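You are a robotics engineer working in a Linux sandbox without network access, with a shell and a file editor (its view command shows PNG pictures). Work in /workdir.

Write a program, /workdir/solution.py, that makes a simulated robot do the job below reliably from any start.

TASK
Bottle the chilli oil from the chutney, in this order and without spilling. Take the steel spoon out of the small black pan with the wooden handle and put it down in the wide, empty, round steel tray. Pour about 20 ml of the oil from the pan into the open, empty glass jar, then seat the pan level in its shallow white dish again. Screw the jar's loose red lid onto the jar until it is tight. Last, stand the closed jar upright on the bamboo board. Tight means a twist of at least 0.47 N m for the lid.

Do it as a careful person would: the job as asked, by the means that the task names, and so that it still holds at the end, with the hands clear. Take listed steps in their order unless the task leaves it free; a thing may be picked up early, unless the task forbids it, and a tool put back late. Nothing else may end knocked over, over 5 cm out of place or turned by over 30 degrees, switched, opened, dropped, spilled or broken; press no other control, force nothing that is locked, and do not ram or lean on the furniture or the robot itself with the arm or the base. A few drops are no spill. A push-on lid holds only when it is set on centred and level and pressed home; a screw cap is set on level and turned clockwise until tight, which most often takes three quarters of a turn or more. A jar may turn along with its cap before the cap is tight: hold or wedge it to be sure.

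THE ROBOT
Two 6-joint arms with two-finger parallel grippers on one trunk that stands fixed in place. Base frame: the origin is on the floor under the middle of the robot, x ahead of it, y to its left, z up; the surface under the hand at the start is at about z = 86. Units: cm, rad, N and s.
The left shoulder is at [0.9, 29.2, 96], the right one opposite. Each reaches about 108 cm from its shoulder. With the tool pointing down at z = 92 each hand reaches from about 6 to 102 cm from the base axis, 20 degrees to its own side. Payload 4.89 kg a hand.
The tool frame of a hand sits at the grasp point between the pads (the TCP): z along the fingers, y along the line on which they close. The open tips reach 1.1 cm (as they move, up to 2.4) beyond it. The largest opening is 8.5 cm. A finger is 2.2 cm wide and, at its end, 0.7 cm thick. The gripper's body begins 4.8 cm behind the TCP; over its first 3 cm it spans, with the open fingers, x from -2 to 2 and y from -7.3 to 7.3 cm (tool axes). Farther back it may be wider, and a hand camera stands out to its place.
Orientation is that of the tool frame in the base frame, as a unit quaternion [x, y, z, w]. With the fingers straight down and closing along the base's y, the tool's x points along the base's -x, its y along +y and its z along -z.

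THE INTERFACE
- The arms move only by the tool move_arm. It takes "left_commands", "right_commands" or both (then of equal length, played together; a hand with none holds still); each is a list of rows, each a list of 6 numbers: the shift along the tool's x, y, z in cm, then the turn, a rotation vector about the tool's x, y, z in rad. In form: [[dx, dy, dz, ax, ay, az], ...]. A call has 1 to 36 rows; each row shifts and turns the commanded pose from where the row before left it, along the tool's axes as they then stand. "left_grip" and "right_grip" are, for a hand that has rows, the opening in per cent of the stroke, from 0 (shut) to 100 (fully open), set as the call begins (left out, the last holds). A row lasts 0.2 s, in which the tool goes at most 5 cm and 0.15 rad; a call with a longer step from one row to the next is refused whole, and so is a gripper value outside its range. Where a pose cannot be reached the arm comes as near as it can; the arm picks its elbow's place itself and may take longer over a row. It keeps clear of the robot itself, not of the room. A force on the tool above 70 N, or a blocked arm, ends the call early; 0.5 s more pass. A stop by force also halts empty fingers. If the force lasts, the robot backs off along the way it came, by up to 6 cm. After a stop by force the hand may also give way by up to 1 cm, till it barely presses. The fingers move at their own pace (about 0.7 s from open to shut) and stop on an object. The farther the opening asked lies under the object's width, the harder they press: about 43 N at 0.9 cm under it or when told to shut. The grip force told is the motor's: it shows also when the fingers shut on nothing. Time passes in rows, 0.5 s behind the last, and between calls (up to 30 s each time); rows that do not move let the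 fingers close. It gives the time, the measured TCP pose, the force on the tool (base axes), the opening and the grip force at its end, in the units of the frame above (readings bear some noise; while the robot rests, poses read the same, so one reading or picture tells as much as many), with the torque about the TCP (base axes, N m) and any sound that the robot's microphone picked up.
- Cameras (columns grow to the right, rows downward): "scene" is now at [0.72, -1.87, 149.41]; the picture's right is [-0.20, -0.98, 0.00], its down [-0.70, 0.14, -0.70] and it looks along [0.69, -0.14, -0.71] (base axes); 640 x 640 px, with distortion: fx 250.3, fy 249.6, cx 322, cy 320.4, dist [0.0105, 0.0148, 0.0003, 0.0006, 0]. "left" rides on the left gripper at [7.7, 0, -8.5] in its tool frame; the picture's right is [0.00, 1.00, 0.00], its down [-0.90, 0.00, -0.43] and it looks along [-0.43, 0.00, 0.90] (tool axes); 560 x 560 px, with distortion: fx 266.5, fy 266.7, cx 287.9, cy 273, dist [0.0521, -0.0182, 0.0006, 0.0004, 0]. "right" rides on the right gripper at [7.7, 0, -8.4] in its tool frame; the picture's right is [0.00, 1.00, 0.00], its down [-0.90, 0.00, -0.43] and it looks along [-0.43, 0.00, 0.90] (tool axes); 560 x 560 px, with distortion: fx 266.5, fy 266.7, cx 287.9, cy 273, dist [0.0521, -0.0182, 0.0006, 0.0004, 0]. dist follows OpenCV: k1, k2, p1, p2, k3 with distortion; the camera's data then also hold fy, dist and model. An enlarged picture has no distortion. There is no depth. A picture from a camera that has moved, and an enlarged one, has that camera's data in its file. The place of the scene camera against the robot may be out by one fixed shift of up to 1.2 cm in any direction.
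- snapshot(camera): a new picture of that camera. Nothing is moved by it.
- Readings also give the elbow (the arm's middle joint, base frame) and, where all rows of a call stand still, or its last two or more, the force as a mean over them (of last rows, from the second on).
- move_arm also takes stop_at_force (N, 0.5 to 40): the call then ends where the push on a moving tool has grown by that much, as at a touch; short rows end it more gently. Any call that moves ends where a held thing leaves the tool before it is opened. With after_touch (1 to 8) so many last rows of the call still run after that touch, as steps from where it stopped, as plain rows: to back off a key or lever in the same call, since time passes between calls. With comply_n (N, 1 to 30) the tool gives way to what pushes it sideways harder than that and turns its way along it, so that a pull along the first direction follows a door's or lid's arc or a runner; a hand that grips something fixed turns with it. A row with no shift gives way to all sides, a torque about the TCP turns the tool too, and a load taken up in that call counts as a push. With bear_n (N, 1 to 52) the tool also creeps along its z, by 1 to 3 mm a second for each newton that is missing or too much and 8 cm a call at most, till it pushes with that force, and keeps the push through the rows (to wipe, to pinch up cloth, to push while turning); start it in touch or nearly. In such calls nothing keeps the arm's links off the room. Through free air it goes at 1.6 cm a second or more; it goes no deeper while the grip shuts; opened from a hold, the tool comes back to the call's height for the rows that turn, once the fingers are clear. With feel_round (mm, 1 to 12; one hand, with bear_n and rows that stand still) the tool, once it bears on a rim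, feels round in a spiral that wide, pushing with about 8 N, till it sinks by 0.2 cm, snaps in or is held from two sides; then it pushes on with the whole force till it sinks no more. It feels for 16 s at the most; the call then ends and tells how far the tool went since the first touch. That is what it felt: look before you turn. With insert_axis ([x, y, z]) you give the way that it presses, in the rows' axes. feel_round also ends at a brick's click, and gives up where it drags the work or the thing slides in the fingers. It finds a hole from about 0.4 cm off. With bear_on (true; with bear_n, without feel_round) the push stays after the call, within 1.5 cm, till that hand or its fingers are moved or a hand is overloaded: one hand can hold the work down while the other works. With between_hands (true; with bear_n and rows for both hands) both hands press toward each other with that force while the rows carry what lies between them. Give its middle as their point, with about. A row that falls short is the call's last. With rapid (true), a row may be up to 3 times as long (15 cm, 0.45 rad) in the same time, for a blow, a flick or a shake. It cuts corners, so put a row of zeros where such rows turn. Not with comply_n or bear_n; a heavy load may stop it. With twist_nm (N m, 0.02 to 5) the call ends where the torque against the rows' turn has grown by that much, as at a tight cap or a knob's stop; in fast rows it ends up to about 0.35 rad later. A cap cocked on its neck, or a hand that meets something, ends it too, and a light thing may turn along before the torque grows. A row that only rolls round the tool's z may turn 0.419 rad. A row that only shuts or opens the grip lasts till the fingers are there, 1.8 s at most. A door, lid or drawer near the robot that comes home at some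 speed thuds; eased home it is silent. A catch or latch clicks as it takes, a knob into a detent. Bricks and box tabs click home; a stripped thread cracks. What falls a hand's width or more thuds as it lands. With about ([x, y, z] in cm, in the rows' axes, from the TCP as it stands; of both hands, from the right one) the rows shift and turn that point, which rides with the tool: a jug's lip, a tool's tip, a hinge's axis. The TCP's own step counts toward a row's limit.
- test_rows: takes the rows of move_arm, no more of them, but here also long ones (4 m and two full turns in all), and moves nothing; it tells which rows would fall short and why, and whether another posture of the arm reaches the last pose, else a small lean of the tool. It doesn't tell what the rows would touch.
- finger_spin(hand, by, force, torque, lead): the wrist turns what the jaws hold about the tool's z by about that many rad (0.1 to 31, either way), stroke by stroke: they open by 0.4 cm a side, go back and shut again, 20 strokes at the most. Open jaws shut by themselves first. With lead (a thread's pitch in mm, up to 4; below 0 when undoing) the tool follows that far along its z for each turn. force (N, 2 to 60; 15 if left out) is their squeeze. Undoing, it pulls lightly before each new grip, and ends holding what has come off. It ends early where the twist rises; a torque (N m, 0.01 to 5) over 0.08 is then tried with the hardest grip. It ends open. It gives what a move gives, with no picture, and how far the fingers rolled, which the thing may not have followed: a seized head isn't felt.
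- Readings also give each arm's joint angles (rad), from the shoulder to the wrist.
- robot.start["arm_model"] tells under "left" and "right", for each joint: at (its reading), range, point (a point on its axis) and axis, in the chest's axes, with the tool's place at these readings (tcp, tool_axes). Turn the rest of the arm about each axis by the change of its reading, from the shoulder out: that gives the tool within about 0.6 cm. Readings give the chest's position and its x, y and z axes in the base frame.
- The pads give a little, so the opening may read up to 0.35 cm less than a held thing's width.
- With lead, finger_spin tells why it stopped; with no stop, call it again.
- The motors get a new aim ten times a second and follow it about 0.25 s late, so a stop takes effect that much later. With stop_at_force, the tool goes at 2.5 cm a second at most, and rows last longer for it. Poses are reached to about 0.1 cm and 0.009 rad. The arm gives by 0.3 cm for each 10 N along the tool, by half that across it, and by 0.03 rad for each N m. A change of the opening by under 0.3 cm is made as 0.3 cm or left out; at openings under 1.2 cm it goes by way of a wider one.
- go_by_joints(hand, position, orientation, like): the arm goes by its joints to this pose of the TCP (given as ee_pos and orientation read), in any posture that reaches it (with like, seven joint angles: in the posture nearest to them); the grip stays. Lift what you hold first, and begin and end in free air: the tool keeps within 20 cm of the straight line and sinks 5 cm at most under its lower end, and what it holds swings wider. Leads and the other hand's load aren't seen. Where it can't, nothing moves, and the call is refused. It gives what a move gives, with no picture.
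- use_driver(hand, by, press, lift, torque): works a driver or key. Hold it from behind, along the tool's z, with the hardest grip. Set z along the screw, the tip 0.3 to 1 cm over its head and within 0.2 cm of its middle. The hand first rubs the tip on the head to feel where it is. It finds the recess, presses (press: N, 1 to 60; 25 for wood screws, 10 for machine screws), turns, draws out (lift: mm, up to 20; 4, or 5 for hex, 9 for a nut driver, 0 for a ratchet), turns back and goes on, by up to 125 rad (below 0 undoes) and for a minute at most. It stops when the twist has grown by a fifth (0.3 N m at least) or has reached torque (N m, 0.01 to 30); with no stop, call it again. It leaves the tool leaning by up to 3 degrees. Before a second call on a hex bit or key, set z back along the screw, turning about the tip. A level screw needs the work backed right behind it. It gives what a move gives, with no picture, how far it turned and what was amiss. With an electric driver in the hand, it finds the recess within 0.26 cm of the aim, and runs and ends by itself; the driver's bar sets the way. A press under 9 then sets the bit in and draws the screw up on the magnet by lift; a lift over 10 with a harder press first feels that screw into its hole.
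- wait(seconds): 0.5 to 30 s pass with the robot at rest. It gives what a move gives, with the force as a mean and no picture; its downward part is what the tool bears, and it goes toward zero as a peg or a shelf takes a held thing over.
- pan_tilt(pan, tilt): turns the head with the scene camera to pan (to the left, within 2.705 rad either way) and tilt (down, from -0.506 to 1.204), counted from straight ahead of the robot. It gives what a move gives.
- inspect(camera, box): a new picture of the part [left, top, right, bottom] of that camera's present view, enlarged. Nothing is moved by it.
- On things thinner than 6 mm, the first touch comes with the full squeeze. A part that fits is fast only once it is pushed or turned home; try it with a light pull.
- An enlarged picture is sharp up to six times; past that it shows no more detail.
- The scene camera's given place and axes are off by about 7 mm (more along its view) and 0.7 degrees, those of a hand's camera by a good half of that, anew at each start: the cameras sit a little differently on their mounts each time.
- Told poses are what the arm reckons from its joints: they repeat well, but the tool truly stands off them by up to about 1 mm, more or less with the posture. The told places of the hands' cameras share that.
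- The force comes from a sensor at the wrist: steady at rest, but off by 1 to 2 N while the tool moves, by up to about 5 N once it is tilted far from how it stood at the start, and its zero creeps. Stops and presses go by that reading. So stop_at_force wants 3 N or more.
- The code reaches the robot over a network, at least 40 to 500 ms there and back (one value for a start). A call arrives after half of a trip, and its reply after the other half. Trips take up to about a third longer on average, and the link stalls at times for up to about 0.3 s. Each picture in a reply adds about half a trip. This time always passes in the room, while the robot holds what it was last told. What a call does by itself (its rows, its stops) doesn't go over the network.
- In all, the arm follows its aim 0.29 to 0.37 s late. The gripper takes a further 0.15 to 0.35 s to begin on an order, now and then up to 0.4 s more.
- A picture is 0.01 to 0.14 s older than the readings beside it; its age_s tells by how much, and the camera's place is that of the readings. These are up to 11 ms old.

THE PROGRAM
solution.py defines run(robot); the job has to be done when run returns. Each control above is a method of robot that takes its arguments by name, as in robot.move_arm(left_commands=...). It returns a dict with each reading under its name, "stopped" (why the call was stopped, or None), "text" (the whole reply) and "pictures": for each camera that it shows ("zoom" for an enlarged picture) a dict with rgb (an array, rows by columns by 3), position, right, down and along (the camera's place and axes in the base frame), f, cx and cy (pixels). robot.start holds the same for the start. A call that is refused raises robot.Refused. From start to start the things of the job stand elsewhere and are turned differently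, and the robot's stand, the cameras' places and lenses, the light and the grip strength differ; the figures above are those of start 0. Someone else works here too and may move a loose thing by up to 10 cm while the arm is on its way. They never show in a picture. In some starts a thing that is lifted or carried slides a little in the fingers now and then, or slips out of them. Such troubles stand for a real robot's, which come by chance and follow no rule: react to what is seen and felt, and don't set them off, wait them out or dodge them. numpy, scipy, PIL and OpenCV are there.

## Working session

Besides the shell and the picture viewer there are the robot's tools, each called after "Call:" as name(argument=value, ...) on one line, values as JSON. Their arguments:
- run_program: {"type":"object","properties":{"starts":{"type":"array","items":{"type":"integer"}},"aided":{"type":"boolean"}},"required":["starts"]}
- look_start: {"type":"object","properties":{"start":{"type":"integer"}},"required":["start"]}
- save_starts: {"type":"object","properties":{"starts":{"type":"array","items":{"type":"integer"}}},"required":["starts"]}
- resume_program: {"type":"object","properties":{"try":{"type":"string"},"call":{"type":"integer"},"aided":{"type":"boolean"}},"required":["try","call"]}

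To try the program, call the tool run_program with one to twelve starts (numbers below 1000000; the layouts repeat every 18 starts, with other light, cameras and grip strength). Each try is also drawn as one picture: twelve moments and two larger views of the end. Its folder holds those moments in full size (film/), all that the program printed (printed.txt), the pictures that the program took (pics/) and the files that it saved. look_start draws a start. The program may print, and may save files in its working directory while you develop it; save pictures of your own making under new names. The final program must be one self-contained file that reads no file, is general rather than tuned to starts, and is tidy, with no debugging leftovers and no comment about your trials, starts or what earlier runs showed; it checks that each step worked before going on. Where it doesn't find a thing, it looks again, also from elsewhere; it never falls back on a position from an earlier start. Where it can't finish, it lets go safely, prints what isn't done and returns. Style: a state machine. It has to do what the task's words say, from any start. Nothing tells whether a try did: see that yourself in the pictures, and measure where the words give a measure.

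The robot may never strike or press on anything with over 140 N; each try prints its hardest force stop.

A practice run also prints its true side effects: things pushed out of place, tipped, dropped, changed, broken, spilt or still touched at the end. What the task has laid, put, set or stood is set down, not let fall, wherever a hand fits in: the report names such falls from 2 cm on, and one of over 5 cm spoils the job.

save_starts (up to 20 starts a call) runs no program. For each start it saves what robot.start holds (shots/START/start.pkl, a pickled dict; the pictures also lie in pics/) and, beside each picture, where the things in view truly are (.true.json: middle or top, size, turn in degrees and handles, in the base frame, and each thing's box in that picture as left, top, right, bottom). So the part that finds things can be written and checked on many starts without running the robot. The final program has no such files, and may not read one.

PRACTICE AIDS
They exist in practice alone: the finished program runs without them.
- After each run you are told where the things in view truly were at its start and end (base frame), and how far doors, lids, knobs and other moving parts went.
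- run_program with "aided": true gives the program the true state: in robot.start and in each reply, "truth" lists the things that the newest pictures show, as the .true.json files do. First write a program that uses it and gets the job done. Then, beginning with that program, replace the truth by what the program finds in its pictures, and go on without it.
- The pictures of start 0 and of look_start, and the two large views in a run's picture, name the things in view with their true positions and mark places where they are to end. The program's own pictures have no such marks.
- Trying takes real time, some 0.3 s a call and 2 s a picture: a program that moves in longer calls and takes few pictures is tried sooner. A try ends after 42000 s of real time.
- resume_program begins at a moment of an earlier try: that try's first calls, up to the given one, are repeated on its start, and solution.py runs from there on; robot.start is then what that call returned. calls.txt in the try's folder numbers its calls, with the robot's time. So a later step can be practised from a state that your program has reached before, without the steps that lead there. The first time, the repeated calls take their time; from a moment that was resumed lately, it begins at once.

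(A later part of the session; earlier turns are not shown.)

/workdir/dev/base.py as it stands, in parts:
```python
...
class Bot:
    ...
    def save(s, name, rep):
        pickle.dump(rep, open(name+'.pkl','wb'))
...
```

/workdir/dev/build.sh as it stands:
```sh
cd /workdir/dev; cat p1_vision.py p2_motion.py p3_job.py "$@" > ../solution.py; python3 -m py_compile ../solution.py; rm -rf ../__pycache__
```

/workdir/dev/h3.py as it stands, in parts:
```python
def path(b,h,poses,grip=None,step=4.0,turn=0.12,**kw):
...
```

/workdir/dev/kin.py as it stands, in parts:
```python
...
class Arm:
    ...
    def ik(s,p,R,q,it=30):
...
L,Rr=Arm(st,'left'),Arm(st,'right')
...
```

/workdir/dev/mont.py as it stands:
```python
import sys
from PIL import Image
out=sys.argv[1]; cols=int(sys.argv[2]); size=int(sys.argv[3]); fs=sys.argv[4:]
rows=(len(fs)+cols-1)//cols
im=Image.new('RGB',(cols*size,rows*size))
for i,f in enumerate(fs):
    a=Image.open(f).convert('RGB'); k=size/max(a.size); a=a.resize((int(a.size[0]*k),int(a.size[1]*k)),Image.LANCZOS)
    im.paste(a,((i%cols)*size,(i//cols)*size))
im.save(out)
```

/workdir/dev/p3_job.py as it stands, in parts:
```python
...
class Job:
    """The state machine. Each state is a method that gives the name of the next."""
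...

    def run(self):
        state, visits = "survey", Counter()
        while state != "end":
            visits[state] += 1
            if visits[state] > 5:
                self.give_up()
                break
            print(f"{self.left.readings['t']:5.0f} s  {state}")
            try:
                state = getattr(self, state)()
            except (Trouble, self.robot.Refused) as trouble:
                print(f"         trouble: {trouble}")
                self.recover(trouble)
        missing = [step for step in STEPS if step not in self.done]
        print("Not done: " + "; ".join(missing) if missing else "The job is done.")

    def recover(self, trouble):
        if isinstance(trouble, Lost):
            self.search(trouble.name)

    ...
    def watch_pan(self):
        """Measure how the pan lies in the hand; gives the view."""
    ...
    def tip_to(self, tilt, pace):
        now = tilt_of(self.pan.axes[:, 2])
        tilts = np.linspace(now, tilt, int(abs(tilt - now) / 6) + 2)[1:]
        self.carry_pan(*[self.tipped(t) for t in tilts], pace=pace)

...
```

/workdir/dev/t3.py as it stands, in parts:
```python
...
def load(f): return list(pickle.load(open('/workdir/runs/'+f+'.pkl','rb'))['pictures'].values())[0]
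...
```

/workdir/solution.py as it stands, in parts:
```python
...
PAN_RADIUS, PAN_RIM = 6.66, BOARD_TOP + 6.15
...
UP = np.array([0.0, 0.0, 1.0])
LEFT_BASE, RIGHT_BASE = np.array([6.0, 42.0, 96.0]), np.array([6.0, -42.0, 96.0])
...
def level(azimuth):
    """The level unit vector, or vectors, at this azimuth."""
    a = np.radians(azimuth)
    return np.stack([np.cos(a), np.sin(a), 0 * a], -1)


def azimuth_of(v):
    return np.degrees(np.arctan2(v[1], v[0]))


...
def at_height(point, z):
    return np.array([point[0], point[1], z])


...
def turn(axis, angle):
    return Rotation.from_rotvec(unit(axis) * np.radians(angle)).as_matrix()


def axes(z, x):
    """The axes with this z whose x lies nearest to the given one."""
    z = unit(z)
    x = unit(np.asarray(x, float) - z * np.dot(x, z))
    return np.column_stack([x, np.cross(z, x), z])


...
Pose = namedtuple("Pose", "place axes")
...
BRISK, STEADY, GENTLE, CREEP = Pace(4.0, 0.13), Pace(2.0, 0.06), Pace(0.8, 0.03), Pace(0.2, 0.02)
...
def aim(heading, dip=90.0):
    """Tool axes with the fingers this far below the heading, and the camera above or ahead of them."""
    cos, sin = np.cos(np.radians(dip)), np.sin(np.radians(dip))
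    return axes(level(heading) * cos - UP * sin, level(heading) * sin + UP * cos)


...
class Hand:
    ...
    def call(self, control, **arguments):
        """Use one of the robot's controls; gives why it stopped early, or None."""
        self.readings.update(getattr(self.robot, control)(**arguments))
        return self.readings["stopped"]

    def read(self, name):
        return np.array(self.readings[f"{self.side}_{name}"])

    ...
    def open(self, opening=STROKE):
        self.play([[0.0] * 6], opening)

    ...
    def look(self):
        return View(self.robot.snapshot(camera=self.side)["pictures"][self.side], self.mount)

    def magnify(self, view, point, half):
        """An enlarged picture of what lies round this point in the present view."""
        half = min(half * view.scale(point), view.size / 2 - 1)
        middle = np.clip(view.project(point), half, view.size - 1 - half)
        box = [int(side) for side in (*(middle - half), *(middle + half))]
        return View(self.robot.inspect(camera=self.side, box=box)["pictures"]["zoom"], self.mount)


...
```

Call:
run_program(starts=[0])

```text
start 0: the program ran to its end; ended at 206 s after 133 calls; force stops 0; side effects: pan is still touched; picture: runs/010_start0/film.png
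truly, at the start (base frame, cm): steel spoon middle [82.7, -5.1, 93.0], turned -84.0 degrees; spice tin lid middle [49.8, -32.7, 86.8], turned -68.0 degrees; tempering pan middle [76.2, -1.9, 91.7], turned -90.0 degrees; chutney jar middle [56.8, -6.7, 90.4], turned -156.0 degrees; dish top [82.4, 0.3, 88.6], turned -90.0 degrees; bamboo board middle [81.3, 3.5, 86.9], turned -94.0 degrees; lid middle [52.0, 22.0, 86.7], turned -90.0 degrees
truly, at the end (base frame, cm): steel spoon middle [48.0, -32.2, 87.1], turned -70.0 degrees; spice tin lid middle [49.8, -32.5, 86.8], turned -67.0 degrees; tempering pan middle [59.7, -28.9, 110.6], turned -97.0 degrees; chutney jar middle [56.8, -6.7, 90.4], turned -156.0 degrees; dish top [82.4, 0.3, 88.6], turned -90.0 degrees; bamboo board middle [81.3, 3.5, 86.9], turned -94.0 degrees; rock salt cup middle [70.3, -41.5, 88.2], turned -90.0 degrees; turmeric cup middle [74.2, -36.1, 88.2], turned -90.0 degrees; round spice tin middle [76.0, -41.5, 88.6], turned -90.0 degrees; split gram cup middle [74.2, -46.9, 88.2], turned -90.0 degrees; chilli flakes cup middle [80.6, -38.2, 88.2], turned -90.0 degrees; cumin seeds cup middle [80.6, -44.9, 88.2], turned -90.0 degrees; lid middle [52.0, 22.0, 86.7], turned -90.0 degrees
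truly, parts that move: small burner knob turns from 0 (shut) to 160 (open) degrees: 0 at the start, 0 to 0 on the way, 0 at the end; right counter cupboard door turns from 0 (shut) to 94 (open) degrees: 0 at the start, 0 to 0 on the way, 0 at the end; top left counter drawer slides from 0 (shut) to 705 (open) mm: 0 at the start, 0 to 0 on the way, 0 at the end
 0.8445943
PAN [82.44 -0.07 94.  ]
SPOON 275.75 -0.2000000000000004 1.6247189
SPOT pan [82.59  0.09 94.  ] 0.5
SPOON 276.75 -0.40000000000000036 2.6239712
   73 s  lay_spoon
LAID [ 50.28 -36.94  88.96]
   88 s  turn_wrist
   96 s  take_pan
SPOT pan [82.5   0.02 94.  ] 0.825
HANDLE 206.75 0.24746902 0.7427023
PAN [82.44  0.01 94.12]
HELD [82.45 -0.01 94.03] 0.2 [8.3  0.04 8.63] 1.0
HELD [82.42 -0.05 95.31] 1.1 [ 8.1  -0.01  8.79] 0.9916666666666667
HELD [82.38 -0.01 97.66] 0.3 [8.13 0.   8.73] 0.9916666666666667
HELD [ 82.4    0.04 102.23] 0.3 [8.13 0.03 8.75] 0.9916666666666667
  112 s  watch_jar
SPOT jar [56.71 -6.73 93.27] 1.0
TEST {'stopped': None, 'text': 'every row is in reach', 'every row is in reach': '', 'pictures': {}}
  122 s  pour
HELD [ 60.63 -11.29 101.96] 0.4 [8.16 0.02 8.75] 1.0
RING [56.96 -6.51 93.27] 0.4
HELD [ 60.48 -10.71 101.72] 24.1 [ 8.17 -0.    8.76] 1.0
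RING [56.96 -6.53 93.27] 0.6166666666666667
OIL 132.2 27.2 0.0
HELD [ 60.32 -10.56 101.58] 27.3 [8.15 0.02 8.76] 0.9833333333333333
RING [56.99 -6.52 93.27] 0.6166666666666667
OIL 136.6 31.2 0.0
HELD [ 60.24 -10.5  101.49] 31.2 [8.15 0.02 8.72] 1.0
RING [56.97 -6.53 93.27] 0.6333333333333333
OIL 140.9 34.3 0.0
HELD [ 60.11 -10.26 101.41] 34.3 [8.17 0.04 8.75] 1.0
RING [57.   -6.52 93.27] 0.6166666666666667
OIL 145.3 38.2 0.0
HELD [ 59.98 -10.04 101.44] 38.2 [8.16 0.04 8.74] 0.9833333333333333
RING [57.   -6.54 93.27] 0.6333333333333333
OIL 149.5 41.5 0.0
HELD [ 59.81  -9.98 101.44] 41.4 [8.11 0.03 8.77] 1.0
RING [57.   -6.55 93.27] 0.6083333333333333
OIL 154.0 45.1 0.0
HELD [ 59.66  -9.65 101.45] 45.1 [8.11 0.01 8.76] 0.9833333333333333
RING [57.01 -6.56 93.27] 0.65
OIL 158.2 48.3 9.1
OIL 160.8 48.3 11.1
OIL 163.4 48.3 10.5
HELD [ 59.35  -9.43 101.54] 48.3 [ 8.11 -0.03  8.76] 0.9833333333333333
RING [56.99 -6.53 93.27] 0.5916666666666667
OIL 167.6 50.8 14.6
OIL 170.2 50.8 17.4
OIL 172.8 50.8 16.7
HELD [ 59.24  -9.23 101.46] 50.8 [ 8.11 -0.02  8.75] 0.975
RING [56.98 -6.54 93.27] 0.5916666666666667
OIL 176.8 51.3 18.8
OIL 183.9 36.5 17.4
OIL 187.9 0.2 17.4
  188 s  seat_pan
SPOT dish [82.23  0.53 90.6 ] 0.2916666666666667
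         trouble: the dish is not in sight
  198 s  seat_pan
         trouble: the left hand fell short
  202 s  seat_pan
         trouble: the left hand fell short
  203 s  seat_pan
         trouble: the left hand fell short
  205 s  seat_pan
         trouble: the left hand fell short
Not done: the pan is back in its dish; the lid is tight; the jar is on the board
```

```bash
cd /workdir/runs/010_start0; head -45 printed.txt; ls pics | grep png | tr '\n' ' '; tail -15 calls.txt | cut -c1-220
```

```text
    0 s  survey
{'pan': array([82.25,  1.25, 93.95]), 'jar': array([57.  , -5.5 , 93.27]), 'lid': array([52.  , 22.75, 87.5 ]), 'tray': array([ 50.5, -31.5,  87.6])}
    5 s  calibrate_left
SPOT jar [56.6  -6.94 93.27] 0.9916666666666667
SPOT jar [56.62 -6.92 93.27] 0.9916666666666667
CAL Fit(centre=array([56.65, -6.95, 93.35]), normal=array([0., 0., 1.]), share=np.float64(1.0))
SPOT jar [56.49 -6.68 93.27] 0.9583333333333334
CAL Fit(centre=array([56.47, -6.72, 93.24]), normal=array([0., 0., 1.]), share=np.float64(1.0))
SPOT jar [56.63 -7.01 93.27] 1.0
CAL Fit(centre=array([56.68, -7.04, 93.25]), normal=array([0., 0., 1.]), share=np.float64(1.0))
SPOT jar [57.   -6.88 93.27] 0.9416666666666667
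CAL Fit(centre=array([57.01, -6.85, 93.25]), normal=array([0., 0., 1.]), share=np.float64(1.0))
MOUNT [ 0.2  -0.25 -0.17] [-0.26 -0.04 -0.06] 0.043761208412234964
   35 s  calibrate_right
SPOT jar [57.29 -6.78 93.27] 0.6166666666666667
SPOT jar [57.21 -6.65 93.27] 0.5833333333333334
CAL Fit(centre=array([57.19, -6.71, 93.65]), normal=array([0., 0., 1.]), share=np.float64(1.0))
SPOT jar [56.74 -7.   93.27] 0.49166666666666664
CAL Fit(centre=array([56.78, -6.91, 93.58]), normal=array([0., 0., 1.]), share=np.float64(1.0))
SPOT jar [57.32 -6.77 93.27] 0.475
CAL Fit(centre=array([57.21, -6.75, 93.62]), normal=array([0., 0., 1.]), share=np.float64(1.0))
SPOT jar [56.97 -6.23 93.27] 0.5333333333333333
CAL Fit(centre=array([57.04, -6.32, 93.58]), normal=array([0., 0., 1.]), share=np.float64(1.0))
MOUNT [ 0.26 -0.32  0.15] [ 0.03 -0.07 -0.09] 0.02170700408645132
   56 s  take_spoon
SPOT pan [82.47 -0.06 93.95] 0.825
HANDLE 206.75 0.29612467 0.8445943
PAN [82.44 -0.07 94.  ]
SPOON 275.75 -0.2000000000000004 1.6247189
SPOT pan [82.59  0.09 94.  ] 0.5
SPOON 276.75 -0.40000000000000036 2.6239712
   73 s  lay_spoon
LAID [ 50.28 -36.94  88.96]
   88 s  turn_wrist
   96 s  take_pan
SPOT pan [82.5   0.02 94.  ] 0.825
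HANDLE 206.75 0.24746902 0.7427023
PAN [82.44  0.01 94.12]
HELD [82.45 -0.01 94.03] 0.2 [8.3  0.04 8.63] 1.0
HELD [82.42 -0.05 95.31] 1.1 [ 8.1  -0.01  8.79] 0.9916666666666667
HELD [82.38 -0.01 97.66] 0.3 [8.13 0.   8.73] 0.9916666666666667
HELD [ 82.4    0.04 102.23] 0.3 [8.13 0.03 8.75] 0.9916666666666667
  112 s  watch_jar
SPOT jar [56.71 -6.73 93.27] 1.0
TEST {'stopped': None, 'text': 'every row is in reach', 'every row is in reach': '', 'pictures': {}}
000_left.png 000_right.png 000_scene.png 005_scene.png 008_left.png 010_left.png 011_zoom.png 014_left.png 015_zoom.png 017_left.png 018_zoom.png 021_left.png 022_zoom.png 027_right.png 029_right.png 030_zoom.png 033_right.png 034_zoom.png 037_right.png 038_zoom.png 040_right.png 041_zoom.png 045_right.png 048_right.png 056_right.png 058_right.png 063_right.png 069_right.png 074_right.png 076_right.png 078_right.png 081_right.png 083_left.png 088_left.png 091_right.png 093_right.png 097_zoom.png 098_right.png 101_zoom.png 102_right.png 106_zoom.png 107_right.png 110_zoom.png 111_right.png 115_zoom.png 116_right.png 119_zoom.png 120_right.png 124_zoom.png 126_zoom.png 128_zoom.png 129_right.png 133_zoom.png 135_zoom.png 137_zoom.png 138_right.png 142_zoom.png 145_zoom.png 148_zoom.png 150_left.png 155_scene.png 119 179.2 s move_arm
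120 183.9 s wait
121 184.1 s inspect
122 187.9 s move_arm
123 188.1 s inspect
124 191.3 s move_arm
125 191.5 s snapshot
126 195.3 s move_arm
127 198.3 s move_arm
128 199.6 s pan_tilt
129 199.8 s snapshot
130 202.2 s move_arm
131 203.4 s move_arm
132 204.6 s move_arm
133 205.8 s move_arm
```

View /workdir/runs/010_start0/film.png

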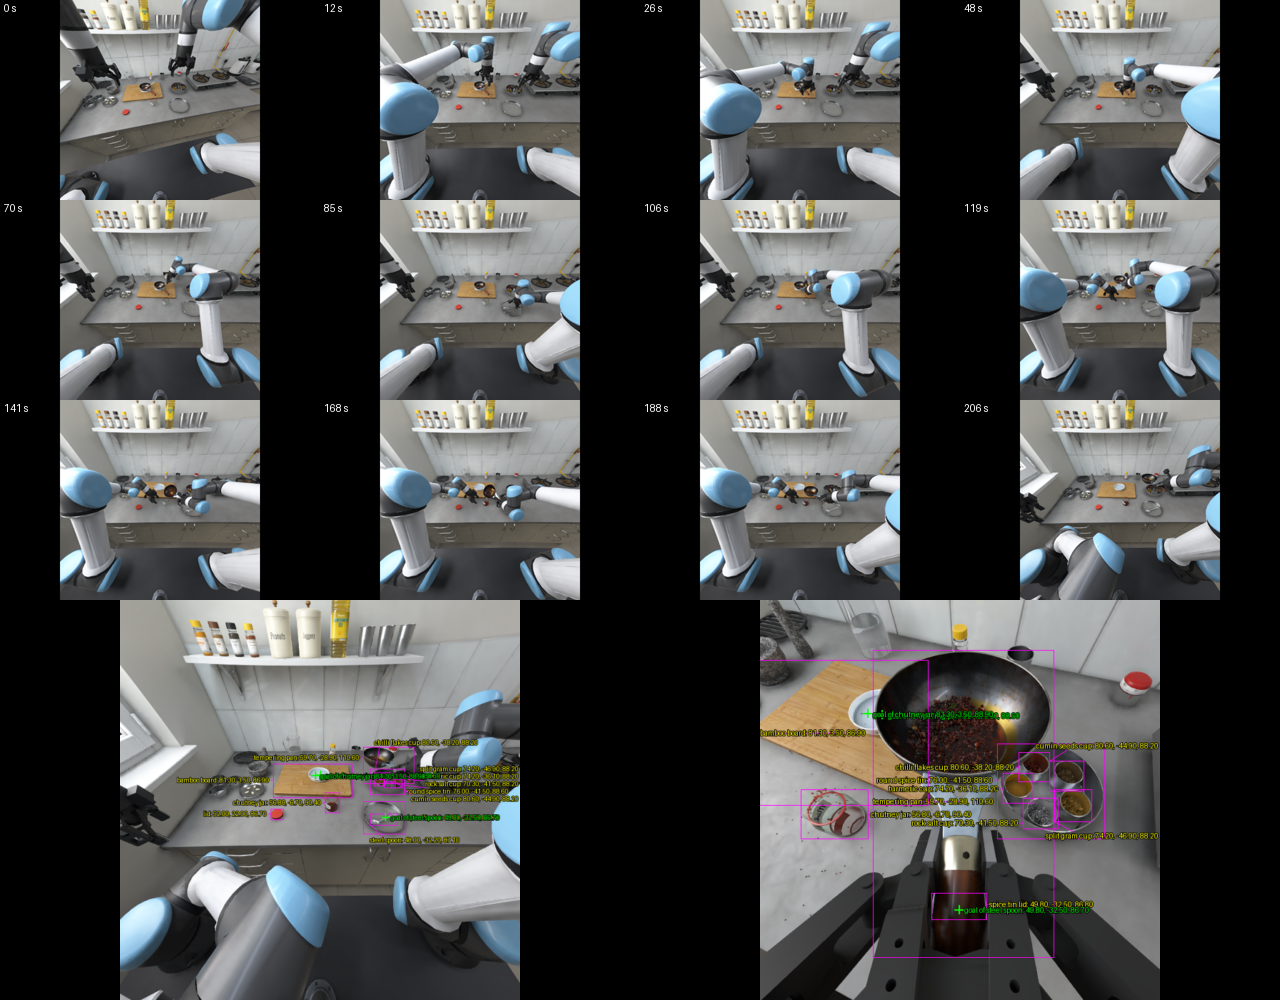

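```bash
cd /workdir/runs/010_start0/pics; python3 /workdir/dev/mont.py /tmp/m.png 3 560 150_left.png 120_right.png 138_right.png 124_zoom.png 148_zoom.png 063_right.png
```

```text
(no output)
```

View /tmp/m.png

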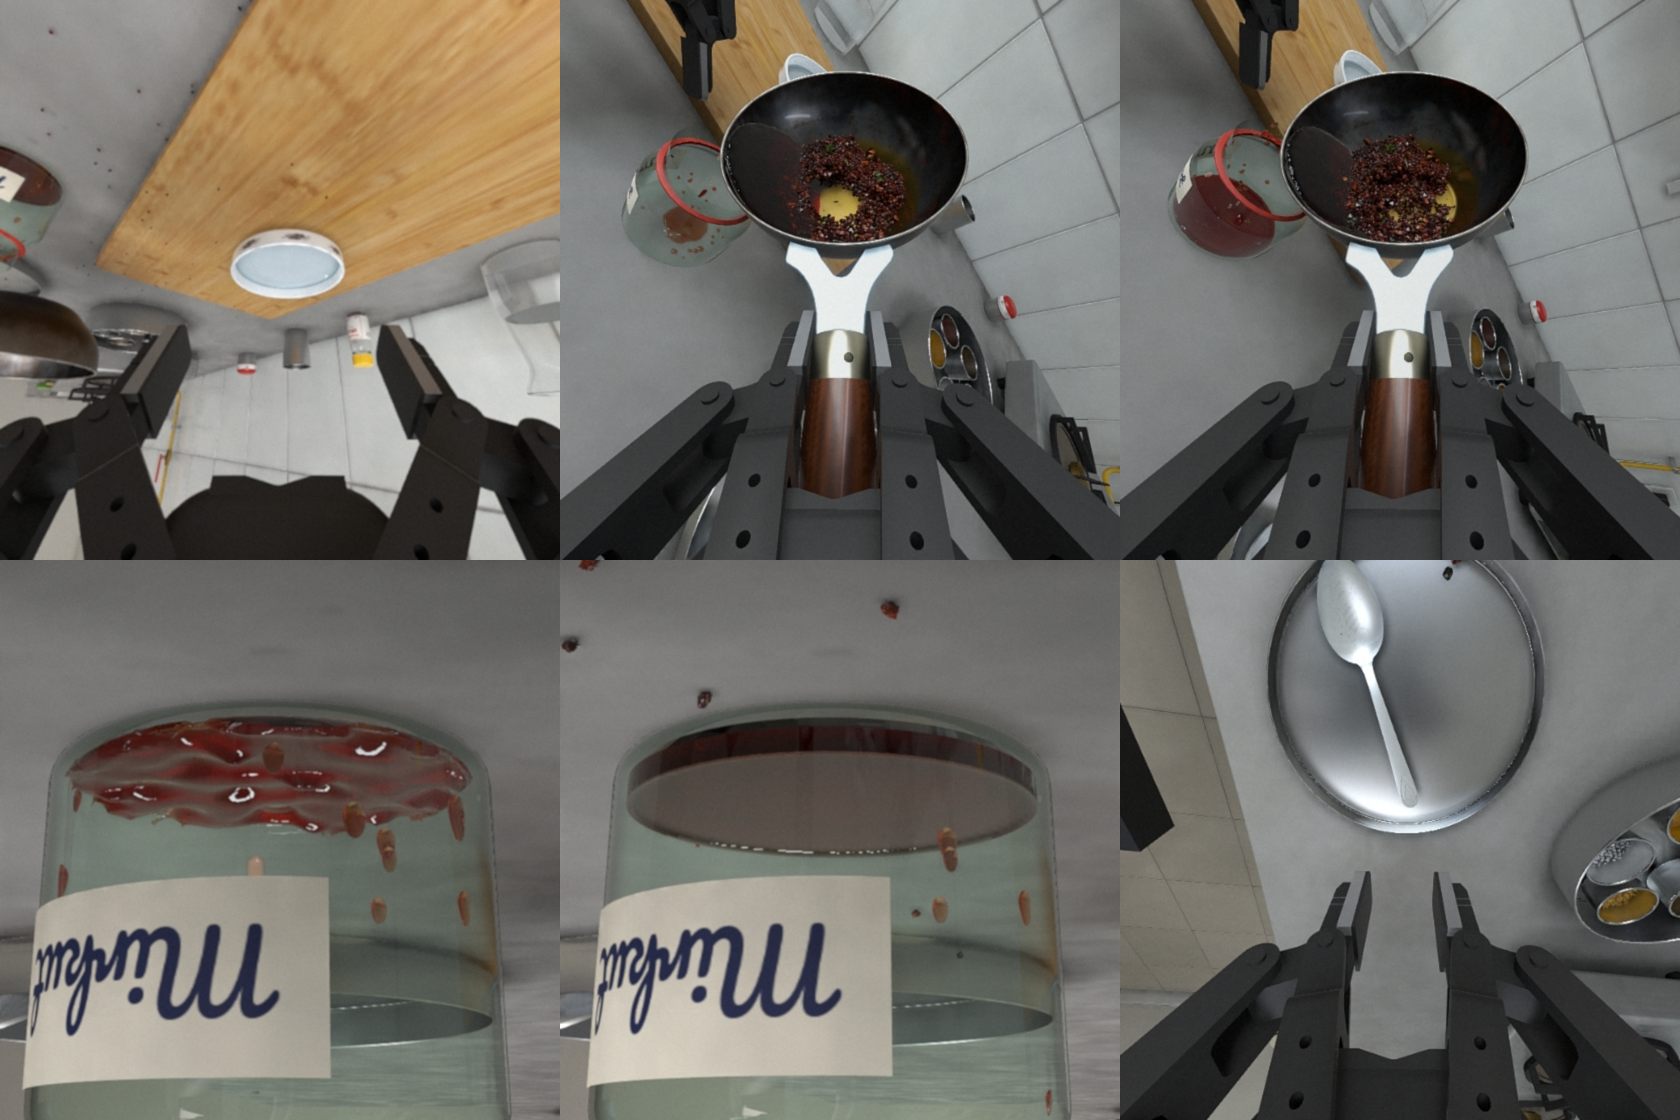

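```bash
cd /workdir/runs/010_start0/pics; python3 /workdir/dev/mont.py /tmp/m.png 4 400 133_zoom.png 137_zoom.png 142_zoom.png 145_zoom.png 048_right.png 056_right.png 058_right.png 078_right.png; cat 078_right.json
```

```text
{"position": [70.11, -6.15, 107.89], "right": [0.4494, -0.8934, -0.0006], "down": [-0.7993, -0.4018, -0.4469], "along": [0.3989, 0.2014, -0.8946], "f": 266.5, "cx": 287.9, "cy": 273.0, "fy": 266.7, "dist": [0.0521, -0.0182, 0.0006, 0.0004, 0], "model": "radial", "age_s": 0.101}
```

View /tmp/m.png

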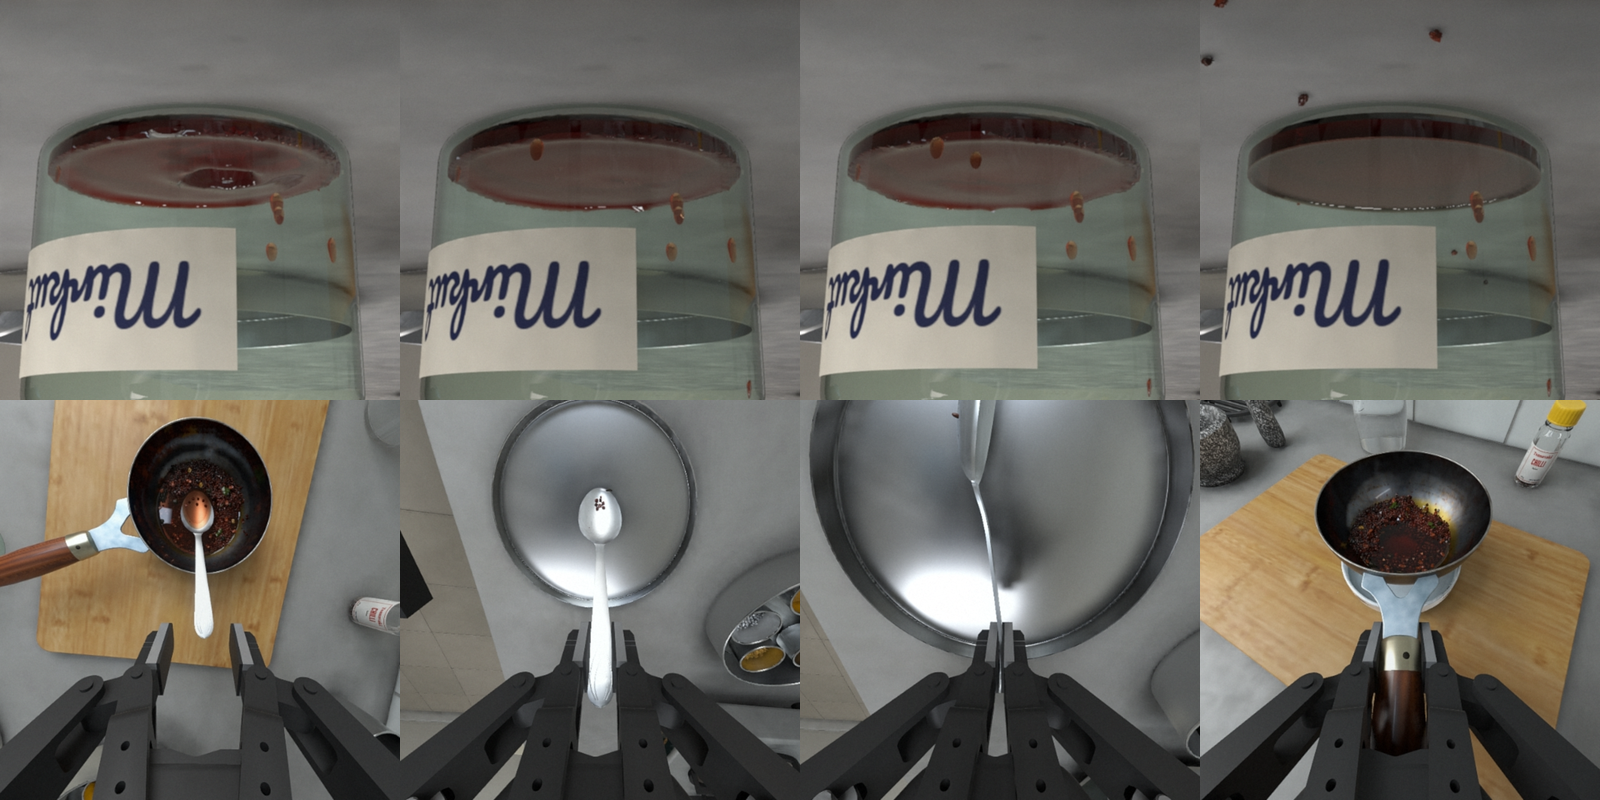

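```bash
cd /workdir/dev
cat > tail.py <<'EOF'


import pickle, glob
RESUME = None
class Counting:
    def __init__(s, robot, n=0): s._r, s.n = robot, n
    def __getattr__(s, k):
        v = getattr(s._r, k)
        if k in ('start', 'Refused'): return v
        def f(**a):
            s.n += 1
            r = v(**a)
            if k != 'test_rows' and any(w in r['text'] for w in ('short', 'heard', 'sound', 'thud', 'click', 'crack', 'left the')) or r['stopped']:
                print('   TEXT', s.n, [l for l in r['text'].split('\n') if not l.startswith(('left_', 'right_', 'chest', 'head'))])
            return r
        return f
def dump(job, name):
    d = {k: v for k, v in job.__dict__.items() if k not in ('robot', 'left', 'right')}
    d['hands'] = {h.side: {k: v for k, v in h.__dict__.items() if k not in ('robot', 'readings')} for h in (job.left, job.right)}
    pickle.dump(plain(d), open(f'state_{job.robot.n:03d}_{name}.pkl', 'wb'))
def plain(v):
    if isinstance(v, tuple) and hasattr(v, '_fields'): return ('NT', type(v).__name__, [plain(x) for x in v])
    if isinstance(v, dict) and not isinstance(v, Counter): return {k: plain(x) for k, x in v.items()}
    return v
def rich(v):
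    if isinstance(v, tuple) and v and isinstance(v[0], str) and v[0] == 'NT': return globals()[v[1]](*[rich(x) for x in v[2]])
    if isinstance(v, dict) and not isinstance(v, Counter): return {k: rich(x) for k, x in v.items()}
    return v
def restored(robot, path):
    job = Job(Counting(robot, int(path.split('state_')[1][:3])))
    job.left.call('wait', seconds=0.5)
    d = rich(pickle.load(open(path, 'rb')))
    for h in job.left, job.right: h.__dict__.update(d['hands'][h.side])
    del d['hands']; job.__dict__.update(d)
    return job
_step = Job.step
def step(job, state):
    dump(job, state)
    return _step(job, state)
Job.step = step
def run(robot):
    np.set_printoptions(precision=2, suppress=True, linewidth=200)
    if RESUME: restored(robot, glob.glob('/workdir/runs/' + RESUME[0] + '*')[0]).run(RESUME[1])
    else: Job(Counting(robot)).run()
EOF
python3 - <<'EOF'
s=open('p3_job.py').read()
s=s.replace('''    def run(self):
        state, visits = "survey", Counter()
''','''    def run(self, state="survey"):
        visits = Counter()
''').replace('''                state = getattr(self, state)()
''','''                state = self.step(state)
''').replace('''    def recover(self, trouble):''','''    def step(self, state):
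        return getattr(self, state)()

    def recover(self, trouble):''')
open('p3_job.py','w').write(s)
EOF
cat > x1.py <<'EOF'
def run(robot):
    np.set_printoptions(precision=2, suppress=True, linewidth=200)
    j=Job(robot); j.left.call('wait',seconds=0.5)
    j.left.mount=np.r_[0.2,-0.25,-0.17,np.radians([-0.26,-0.04,-0.06])]; j.right.mount=np.r_[0.26,-0.32,0.15,np.radians([0.03,-0.07,-0.09])]
    j.places['jar']=np.array([56.98,-6.54,93.27]); j.heading=azimuth_of(np.array([56.71,-6.73,0])-RIGHT_BASE)+5
    n=np.array([0.771,0,-0.637]); j.pan_in_hand=Pose(np.array([8.11,0,8.75]),axes(n,[0,0,1]))
    side=j.left.look(); j.watch_pan()
    for t in (51.3,49,46,43,40,36,30,20):
        j.tip_to(t,GENTLE); j.left.call('wait',seconds=1); j.watch_pan(); j.left.magnify(side,at_height(j.places['jar'],93),8)
EOF
sh build.sh x1.py; sed -n 112,121p ../runs/010_start0/calls.txt
cat > t4.py <<'EOF'
exec(open('/workdir/solution.py').read())
import kin
for pan in [(82.4,.3),(87.4,5.4),(87.4,.3)]:
  for dip in (55,62,72):
    for lean in (0,3,6):
        pt=np.array([*pan,PAN_RIM])+level(277)*9.2+UP*1.85; ax=level(277)*np.cos(np.radians(32))+UP*np.sin(np.radians(32))
        T=turn(ax,lean)@aim(97,dip); out=[]
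        for d in ([0,0,0],-6*T[:,2],[0,0,8]):
            q,ok=kin.Rr.ik(pt-1.5*T[:,2]+d,T,np.radians([10,30,50,80,90,-100]),80); out.append(np.degrees(q[[2,5]]).round() if ok else None)
        print(pan,dip,lean,T[:,2].round(2),out)
EOF
python3 t4.py
```

```text
112 170.4 s inspect
113 172.8 s wait
114 173.0 s inspect
115 173.4 s snapshot
116 174.6 s move_arm
117 176.8 s wait
118 177.0 s inspect
119 179.2 s move_arm
120 183.9 s wait
121 184.1 s inspect
(82.4, 0.3) 55 0 [-0.07  0.57 -0.82] [array([  52., -274.]), array([  47., -277.]), array([  42., -274.])]
(82.4, 0.3) 55 3 [-0.05  0.57 -0.82] [array([  54., -276.]), array([  50., -279.]), array([  45., -276.])]
(82.4, 0.3) 55 6 [-0.03  0.58 -0.82] [array([  55., -278.]), array([  52., -281.]), array([  47., -278.])]
(82.4, 0.3) 62 0 [-0.06  0.47 -0.88] [array([  49., -272.]), array([  44., -274.]), array([  39., -272.])]
(82.4, 0.3) 62 3 [-0.03  0.47 -0.88] [array([  52., -273.]), array([  47., -276.]), array([  42., -273.])]
(82.4, 0.3) 62 6 [-0.01  0.47 -0.88] [array([  54., -275.]), array([  50., -278.]), array([  45., -275.])]
(82.4, 0.3) 72 0 [-0.04  0.31 -0.95] [array([  46., -268.]), array([  39., -270.]), array([  33., -268.])]
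(82.4, 0.3) 72 3 [-0.    0.31 -0.95] [array([  49., -270.]), array([  43., -271.]), array([  38., -270.])]
(82.4, 0.3) 72 6 [ 0.03  0.32 -0.95] [array([  52., -272.]), array([  47., -273.]), array([  41., -272.])]
(87.4, 5.4) 55 0 [-0.07  0.57 -0.82] [array([  28., -270.]), array([  20., -273.]), None]
(87.4, 5.4) 55 3 [-0.05  0.57 -0.82] [array([  31., -272.]), array([  25., -275.]), array([  12., -272.])]
(87.4, 5.4) 55 6 [-0.03  0.58 -0.82] [array([  34., -274.]), array([  29., -277.]), array([  18., -274.])]
(87.4, 5.4) 62 0 [-0.06  0.47 -0.88] [array([  22., -268.]), array([   9., -270.]), None]
(87.4, 5.4) 62 3 [-0.03  0.47 -0.88] [array([  27., -270.]), array([  19., -272.]), None]
(87.4, 5.4) 62 6 [-0.01  0.47 -0.88] [array([  31., -272.]), array([  26., -274.]), array([  12., -272.])]
(87.4, 5.4) 72 0 [-0.04  0.31 -0.95] [array([   9., -265.]), None, None]
(87.4, 5.4) 72 3 [-0.    0.31 -0.95] [array([  19., -267.]), None, None]
(87.4, 5.4) 72 6 [ 0.03  0.32 -0.95] [array([  26., -269.]), array([  18., -270.]), None]
(87.4, 0.3) 55 0 [-0.07  0.57 -0.82] [array([  33., -274.]), array([  26., -277.]), array([  17., -274.])]
(87.4, 0.3) 55 3 [-0.05  0.57 -0.82] [array([  36., -276.]), array([  30., -279.]), array([  22., -276.])]
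(87.4, 0.3) 55 6 [-0.03  0.58 -0.82] [array([  39., -278.]), array([  34., -281.]), array([  26., -278.])]
(87.4, 0.3) 62 0 [-0.06  0.47 -0.88] [array([  30., -272.]), array([  21., -274.]), array([   6., -272.])]
(87.4, 0.3) 62 3 [-0.03  0.47 -0.88] [array([  34., -274.]), array([  27., -276.]), array([  17., -274.])]
(87.4, 0.3) 62 6 [-0.01  0.47 -0.88] [array([  37., -276.]), array([  32., -278.]), array([  23., -276.])]
(87.4, 0.3) 72 0 [-0.04  0.31 -0.95] [array([  24., -269.]), array([   6., -270.]), None]
(87.4, 0.3) 72 3 [-0.    0.31 -0.95] [array([  29., -271.]), array([  20., -272.]), None]
(87.4, 0.3) 72 6 [ 0.03  0.32 -0.95] [array([  34., -272.]), array([  28., -274.]), array([  17., -272.])]
```

Call:
resume_program(try="010_start0", call=118)

```text
start 0: the program ran to its end; ended at 210 s after 35 calls; force stops 0; side effects: pan is still touched; picture: runs/011_start0/film.png
truly, at the start (base frame, cm): steel spoon middle [82.7, -5.1, 93.0], turned -84.0 degrees; spice tin lid middle [49.8, -32.7, 86.8], turned -68.0 degrees; tempering pan middle [76.2, -1.9, 91.7], turned -90.0 degrees; chutney jar middle [56.8, -6.7, 90.4], turned -156.0 degrees; dish top [82.4, 0.3, 88.6], turned -90.0 degrees; bamboo board middle [81.3, 3.5, 86.9], turned -94.0 degrees; lid middle [52.0, 22.0, 86.7], turned -90.0 degrees
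truly, at the end (base frame, cm): steel spoon middle [48.0, -32.2, 87.1], turned -70.0 degrees; spice tin lid middle [49.8, -32.5, 86.8], turned -67.0 degrees; tempering pan middle [55.5, -14.7, 99.2], turned -79.0 degrees; chutney jar middle [56.8, -6.7, 90.4], turned -156.0 degrees; dish top [82.4, 0.3, 88.6], turned -90.0 degrees; bamboo board middle [81.3, 3.5, 86.9], turned -94.0 degrees; lid middle [52.0, 22.0, 86.7], turned -90.0 degrees; flowered dish middle [82.4, 0.3, 89.2], turned -90.0 degrees; turmeric cup middle [74.2, -36.1, 88.2], turned -90.0 degrees; rock salt cup middle [70.3, -41.5, 88.2], turned -90.0 degrees; round spice tin middle [76.0, -41.5, 88.6], turned -90.0 degrees; chilli flakes cup middle [80.6, -38.2, 88.2], turned -90.0 degrees; split gram cup middle [74.2, -46.9, 88.2], turned -90.0 degrees; small steel plate middle [71.0, 40.5, 86.8], turned -90.0 degrees; cumin seeds cup middle [80.6, -44.9, 88.2], turned -90.0 degrees; garlic clove middle [68.8, 42.9, 87.0], turned 126.0 degrees
truly, parts that move: small burner knob turns from 0 (shut) to 160 (open) degrees: 0 at the start, 0 to 0 on the way, 0 at the end; right counter cupboard door turns from 0 (shut) to 94 (open) degrees: 0 at the start, 0 to 0 on the way, 0 at the end
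HELD [ 59.25  -9.23 101.48] 51.4 [ 8.11 -0.03  8.73] 0.9916666666666667
HELD [ 59.27  -9.25 101.55] 51.5 [ 8.08 -0.01  8.75] 0.9916666666666667
HELD [ 59.43  -9.5  101.48] 48.8 [8.11 0.04 8.78] 1.0
HELD [ 59.49  -9.56 101.51] 46.0 [8.12 0.02 8.8 ] 0.9916666666666667
HELD [ 59.72  -9.82 101.51] 43.1 [8.13 0.   8.77] 0.9916666666666667
HELD [ 59.86  -9.99 101.45] 39.9 [8.1  0.   8.77] 1.0
HELD [ 60.04 -10.22 101.41] 36.2 [ 8.1  -0.01  8.79] 0.9916666666666667
HELD [ 60.26 -10.43 101.52] 29.6 [ 8.1  -0.02  8.8 ] 0.9916666666666667
HELD [ 60.61 -10.89 101.76] 20.1 [ 8.1  -0.    8.79] 1.0
```

```bash
cd /workdir/runs/011_start0/pics; ls *.png | tr '\n' ' '; R=$(ls *_right.png | tail -9); Z=$(ls *_zoom.png | tail -8); set -- $R; r="$2 $3 $4 $7"; set -- $Z; python3 /workdir/dev/mont.py /tmp/m.png 4 420 $r $1 $2 $3 $6
```

```text
143_zoom.png 145_left.png 146_right.png 149_right.png 150_zoom.png 153_right.png 154_zoom.png 158_right.png 159_zoom.png 162_right.png 163_zoom.png 167_right.png 168_zoom.png 171_right.png 172_zoom.png 175_right.png 176_zoom.png 180_right.png 181_zoom.png 
```

View /tmp/m.png

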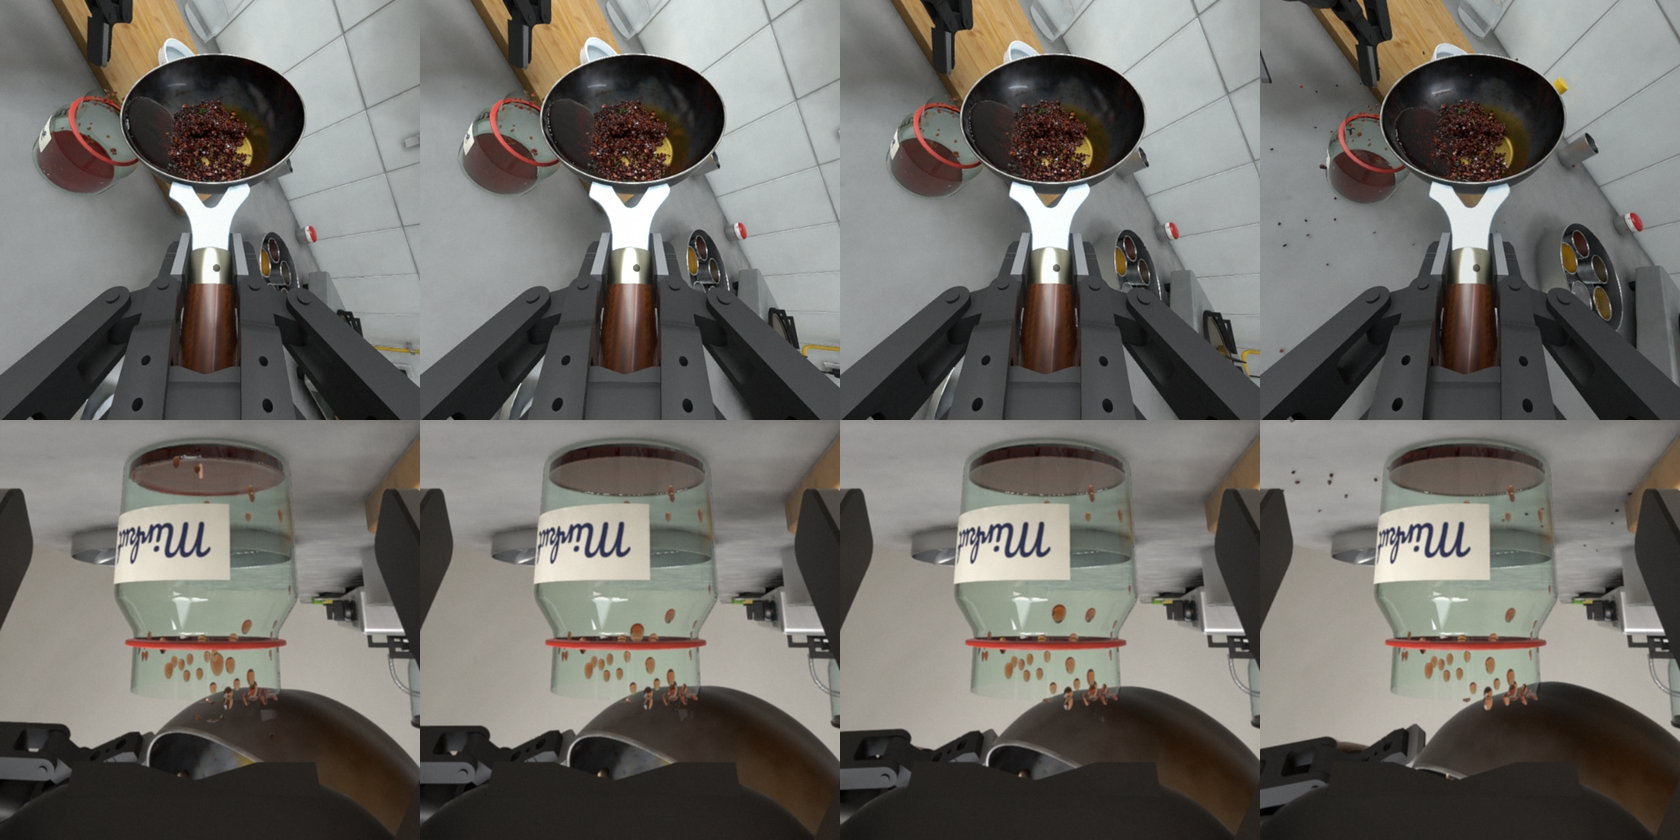

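```bash
cd /workdir/runs/011_start0/pics; python3 - <<'EOF'
from PIL import Image
im=Image.new('RGB',(1680,1000))
for i,n in enumerate(['158','162','167']):
    im.paste(Image.open(n+'_right.png').crop((40,50,420,290)).resize((560,354),Image.LANCZOS),(560*i,0))
for i,n in enumerate(['159','163','168']):
    im.paste(Image.open(n+'_zoom.png'),(560*i,360))
im.crop((0,0,1680,920)).save('/tmp/m.png')
EOF
```

```text
(no output)
```

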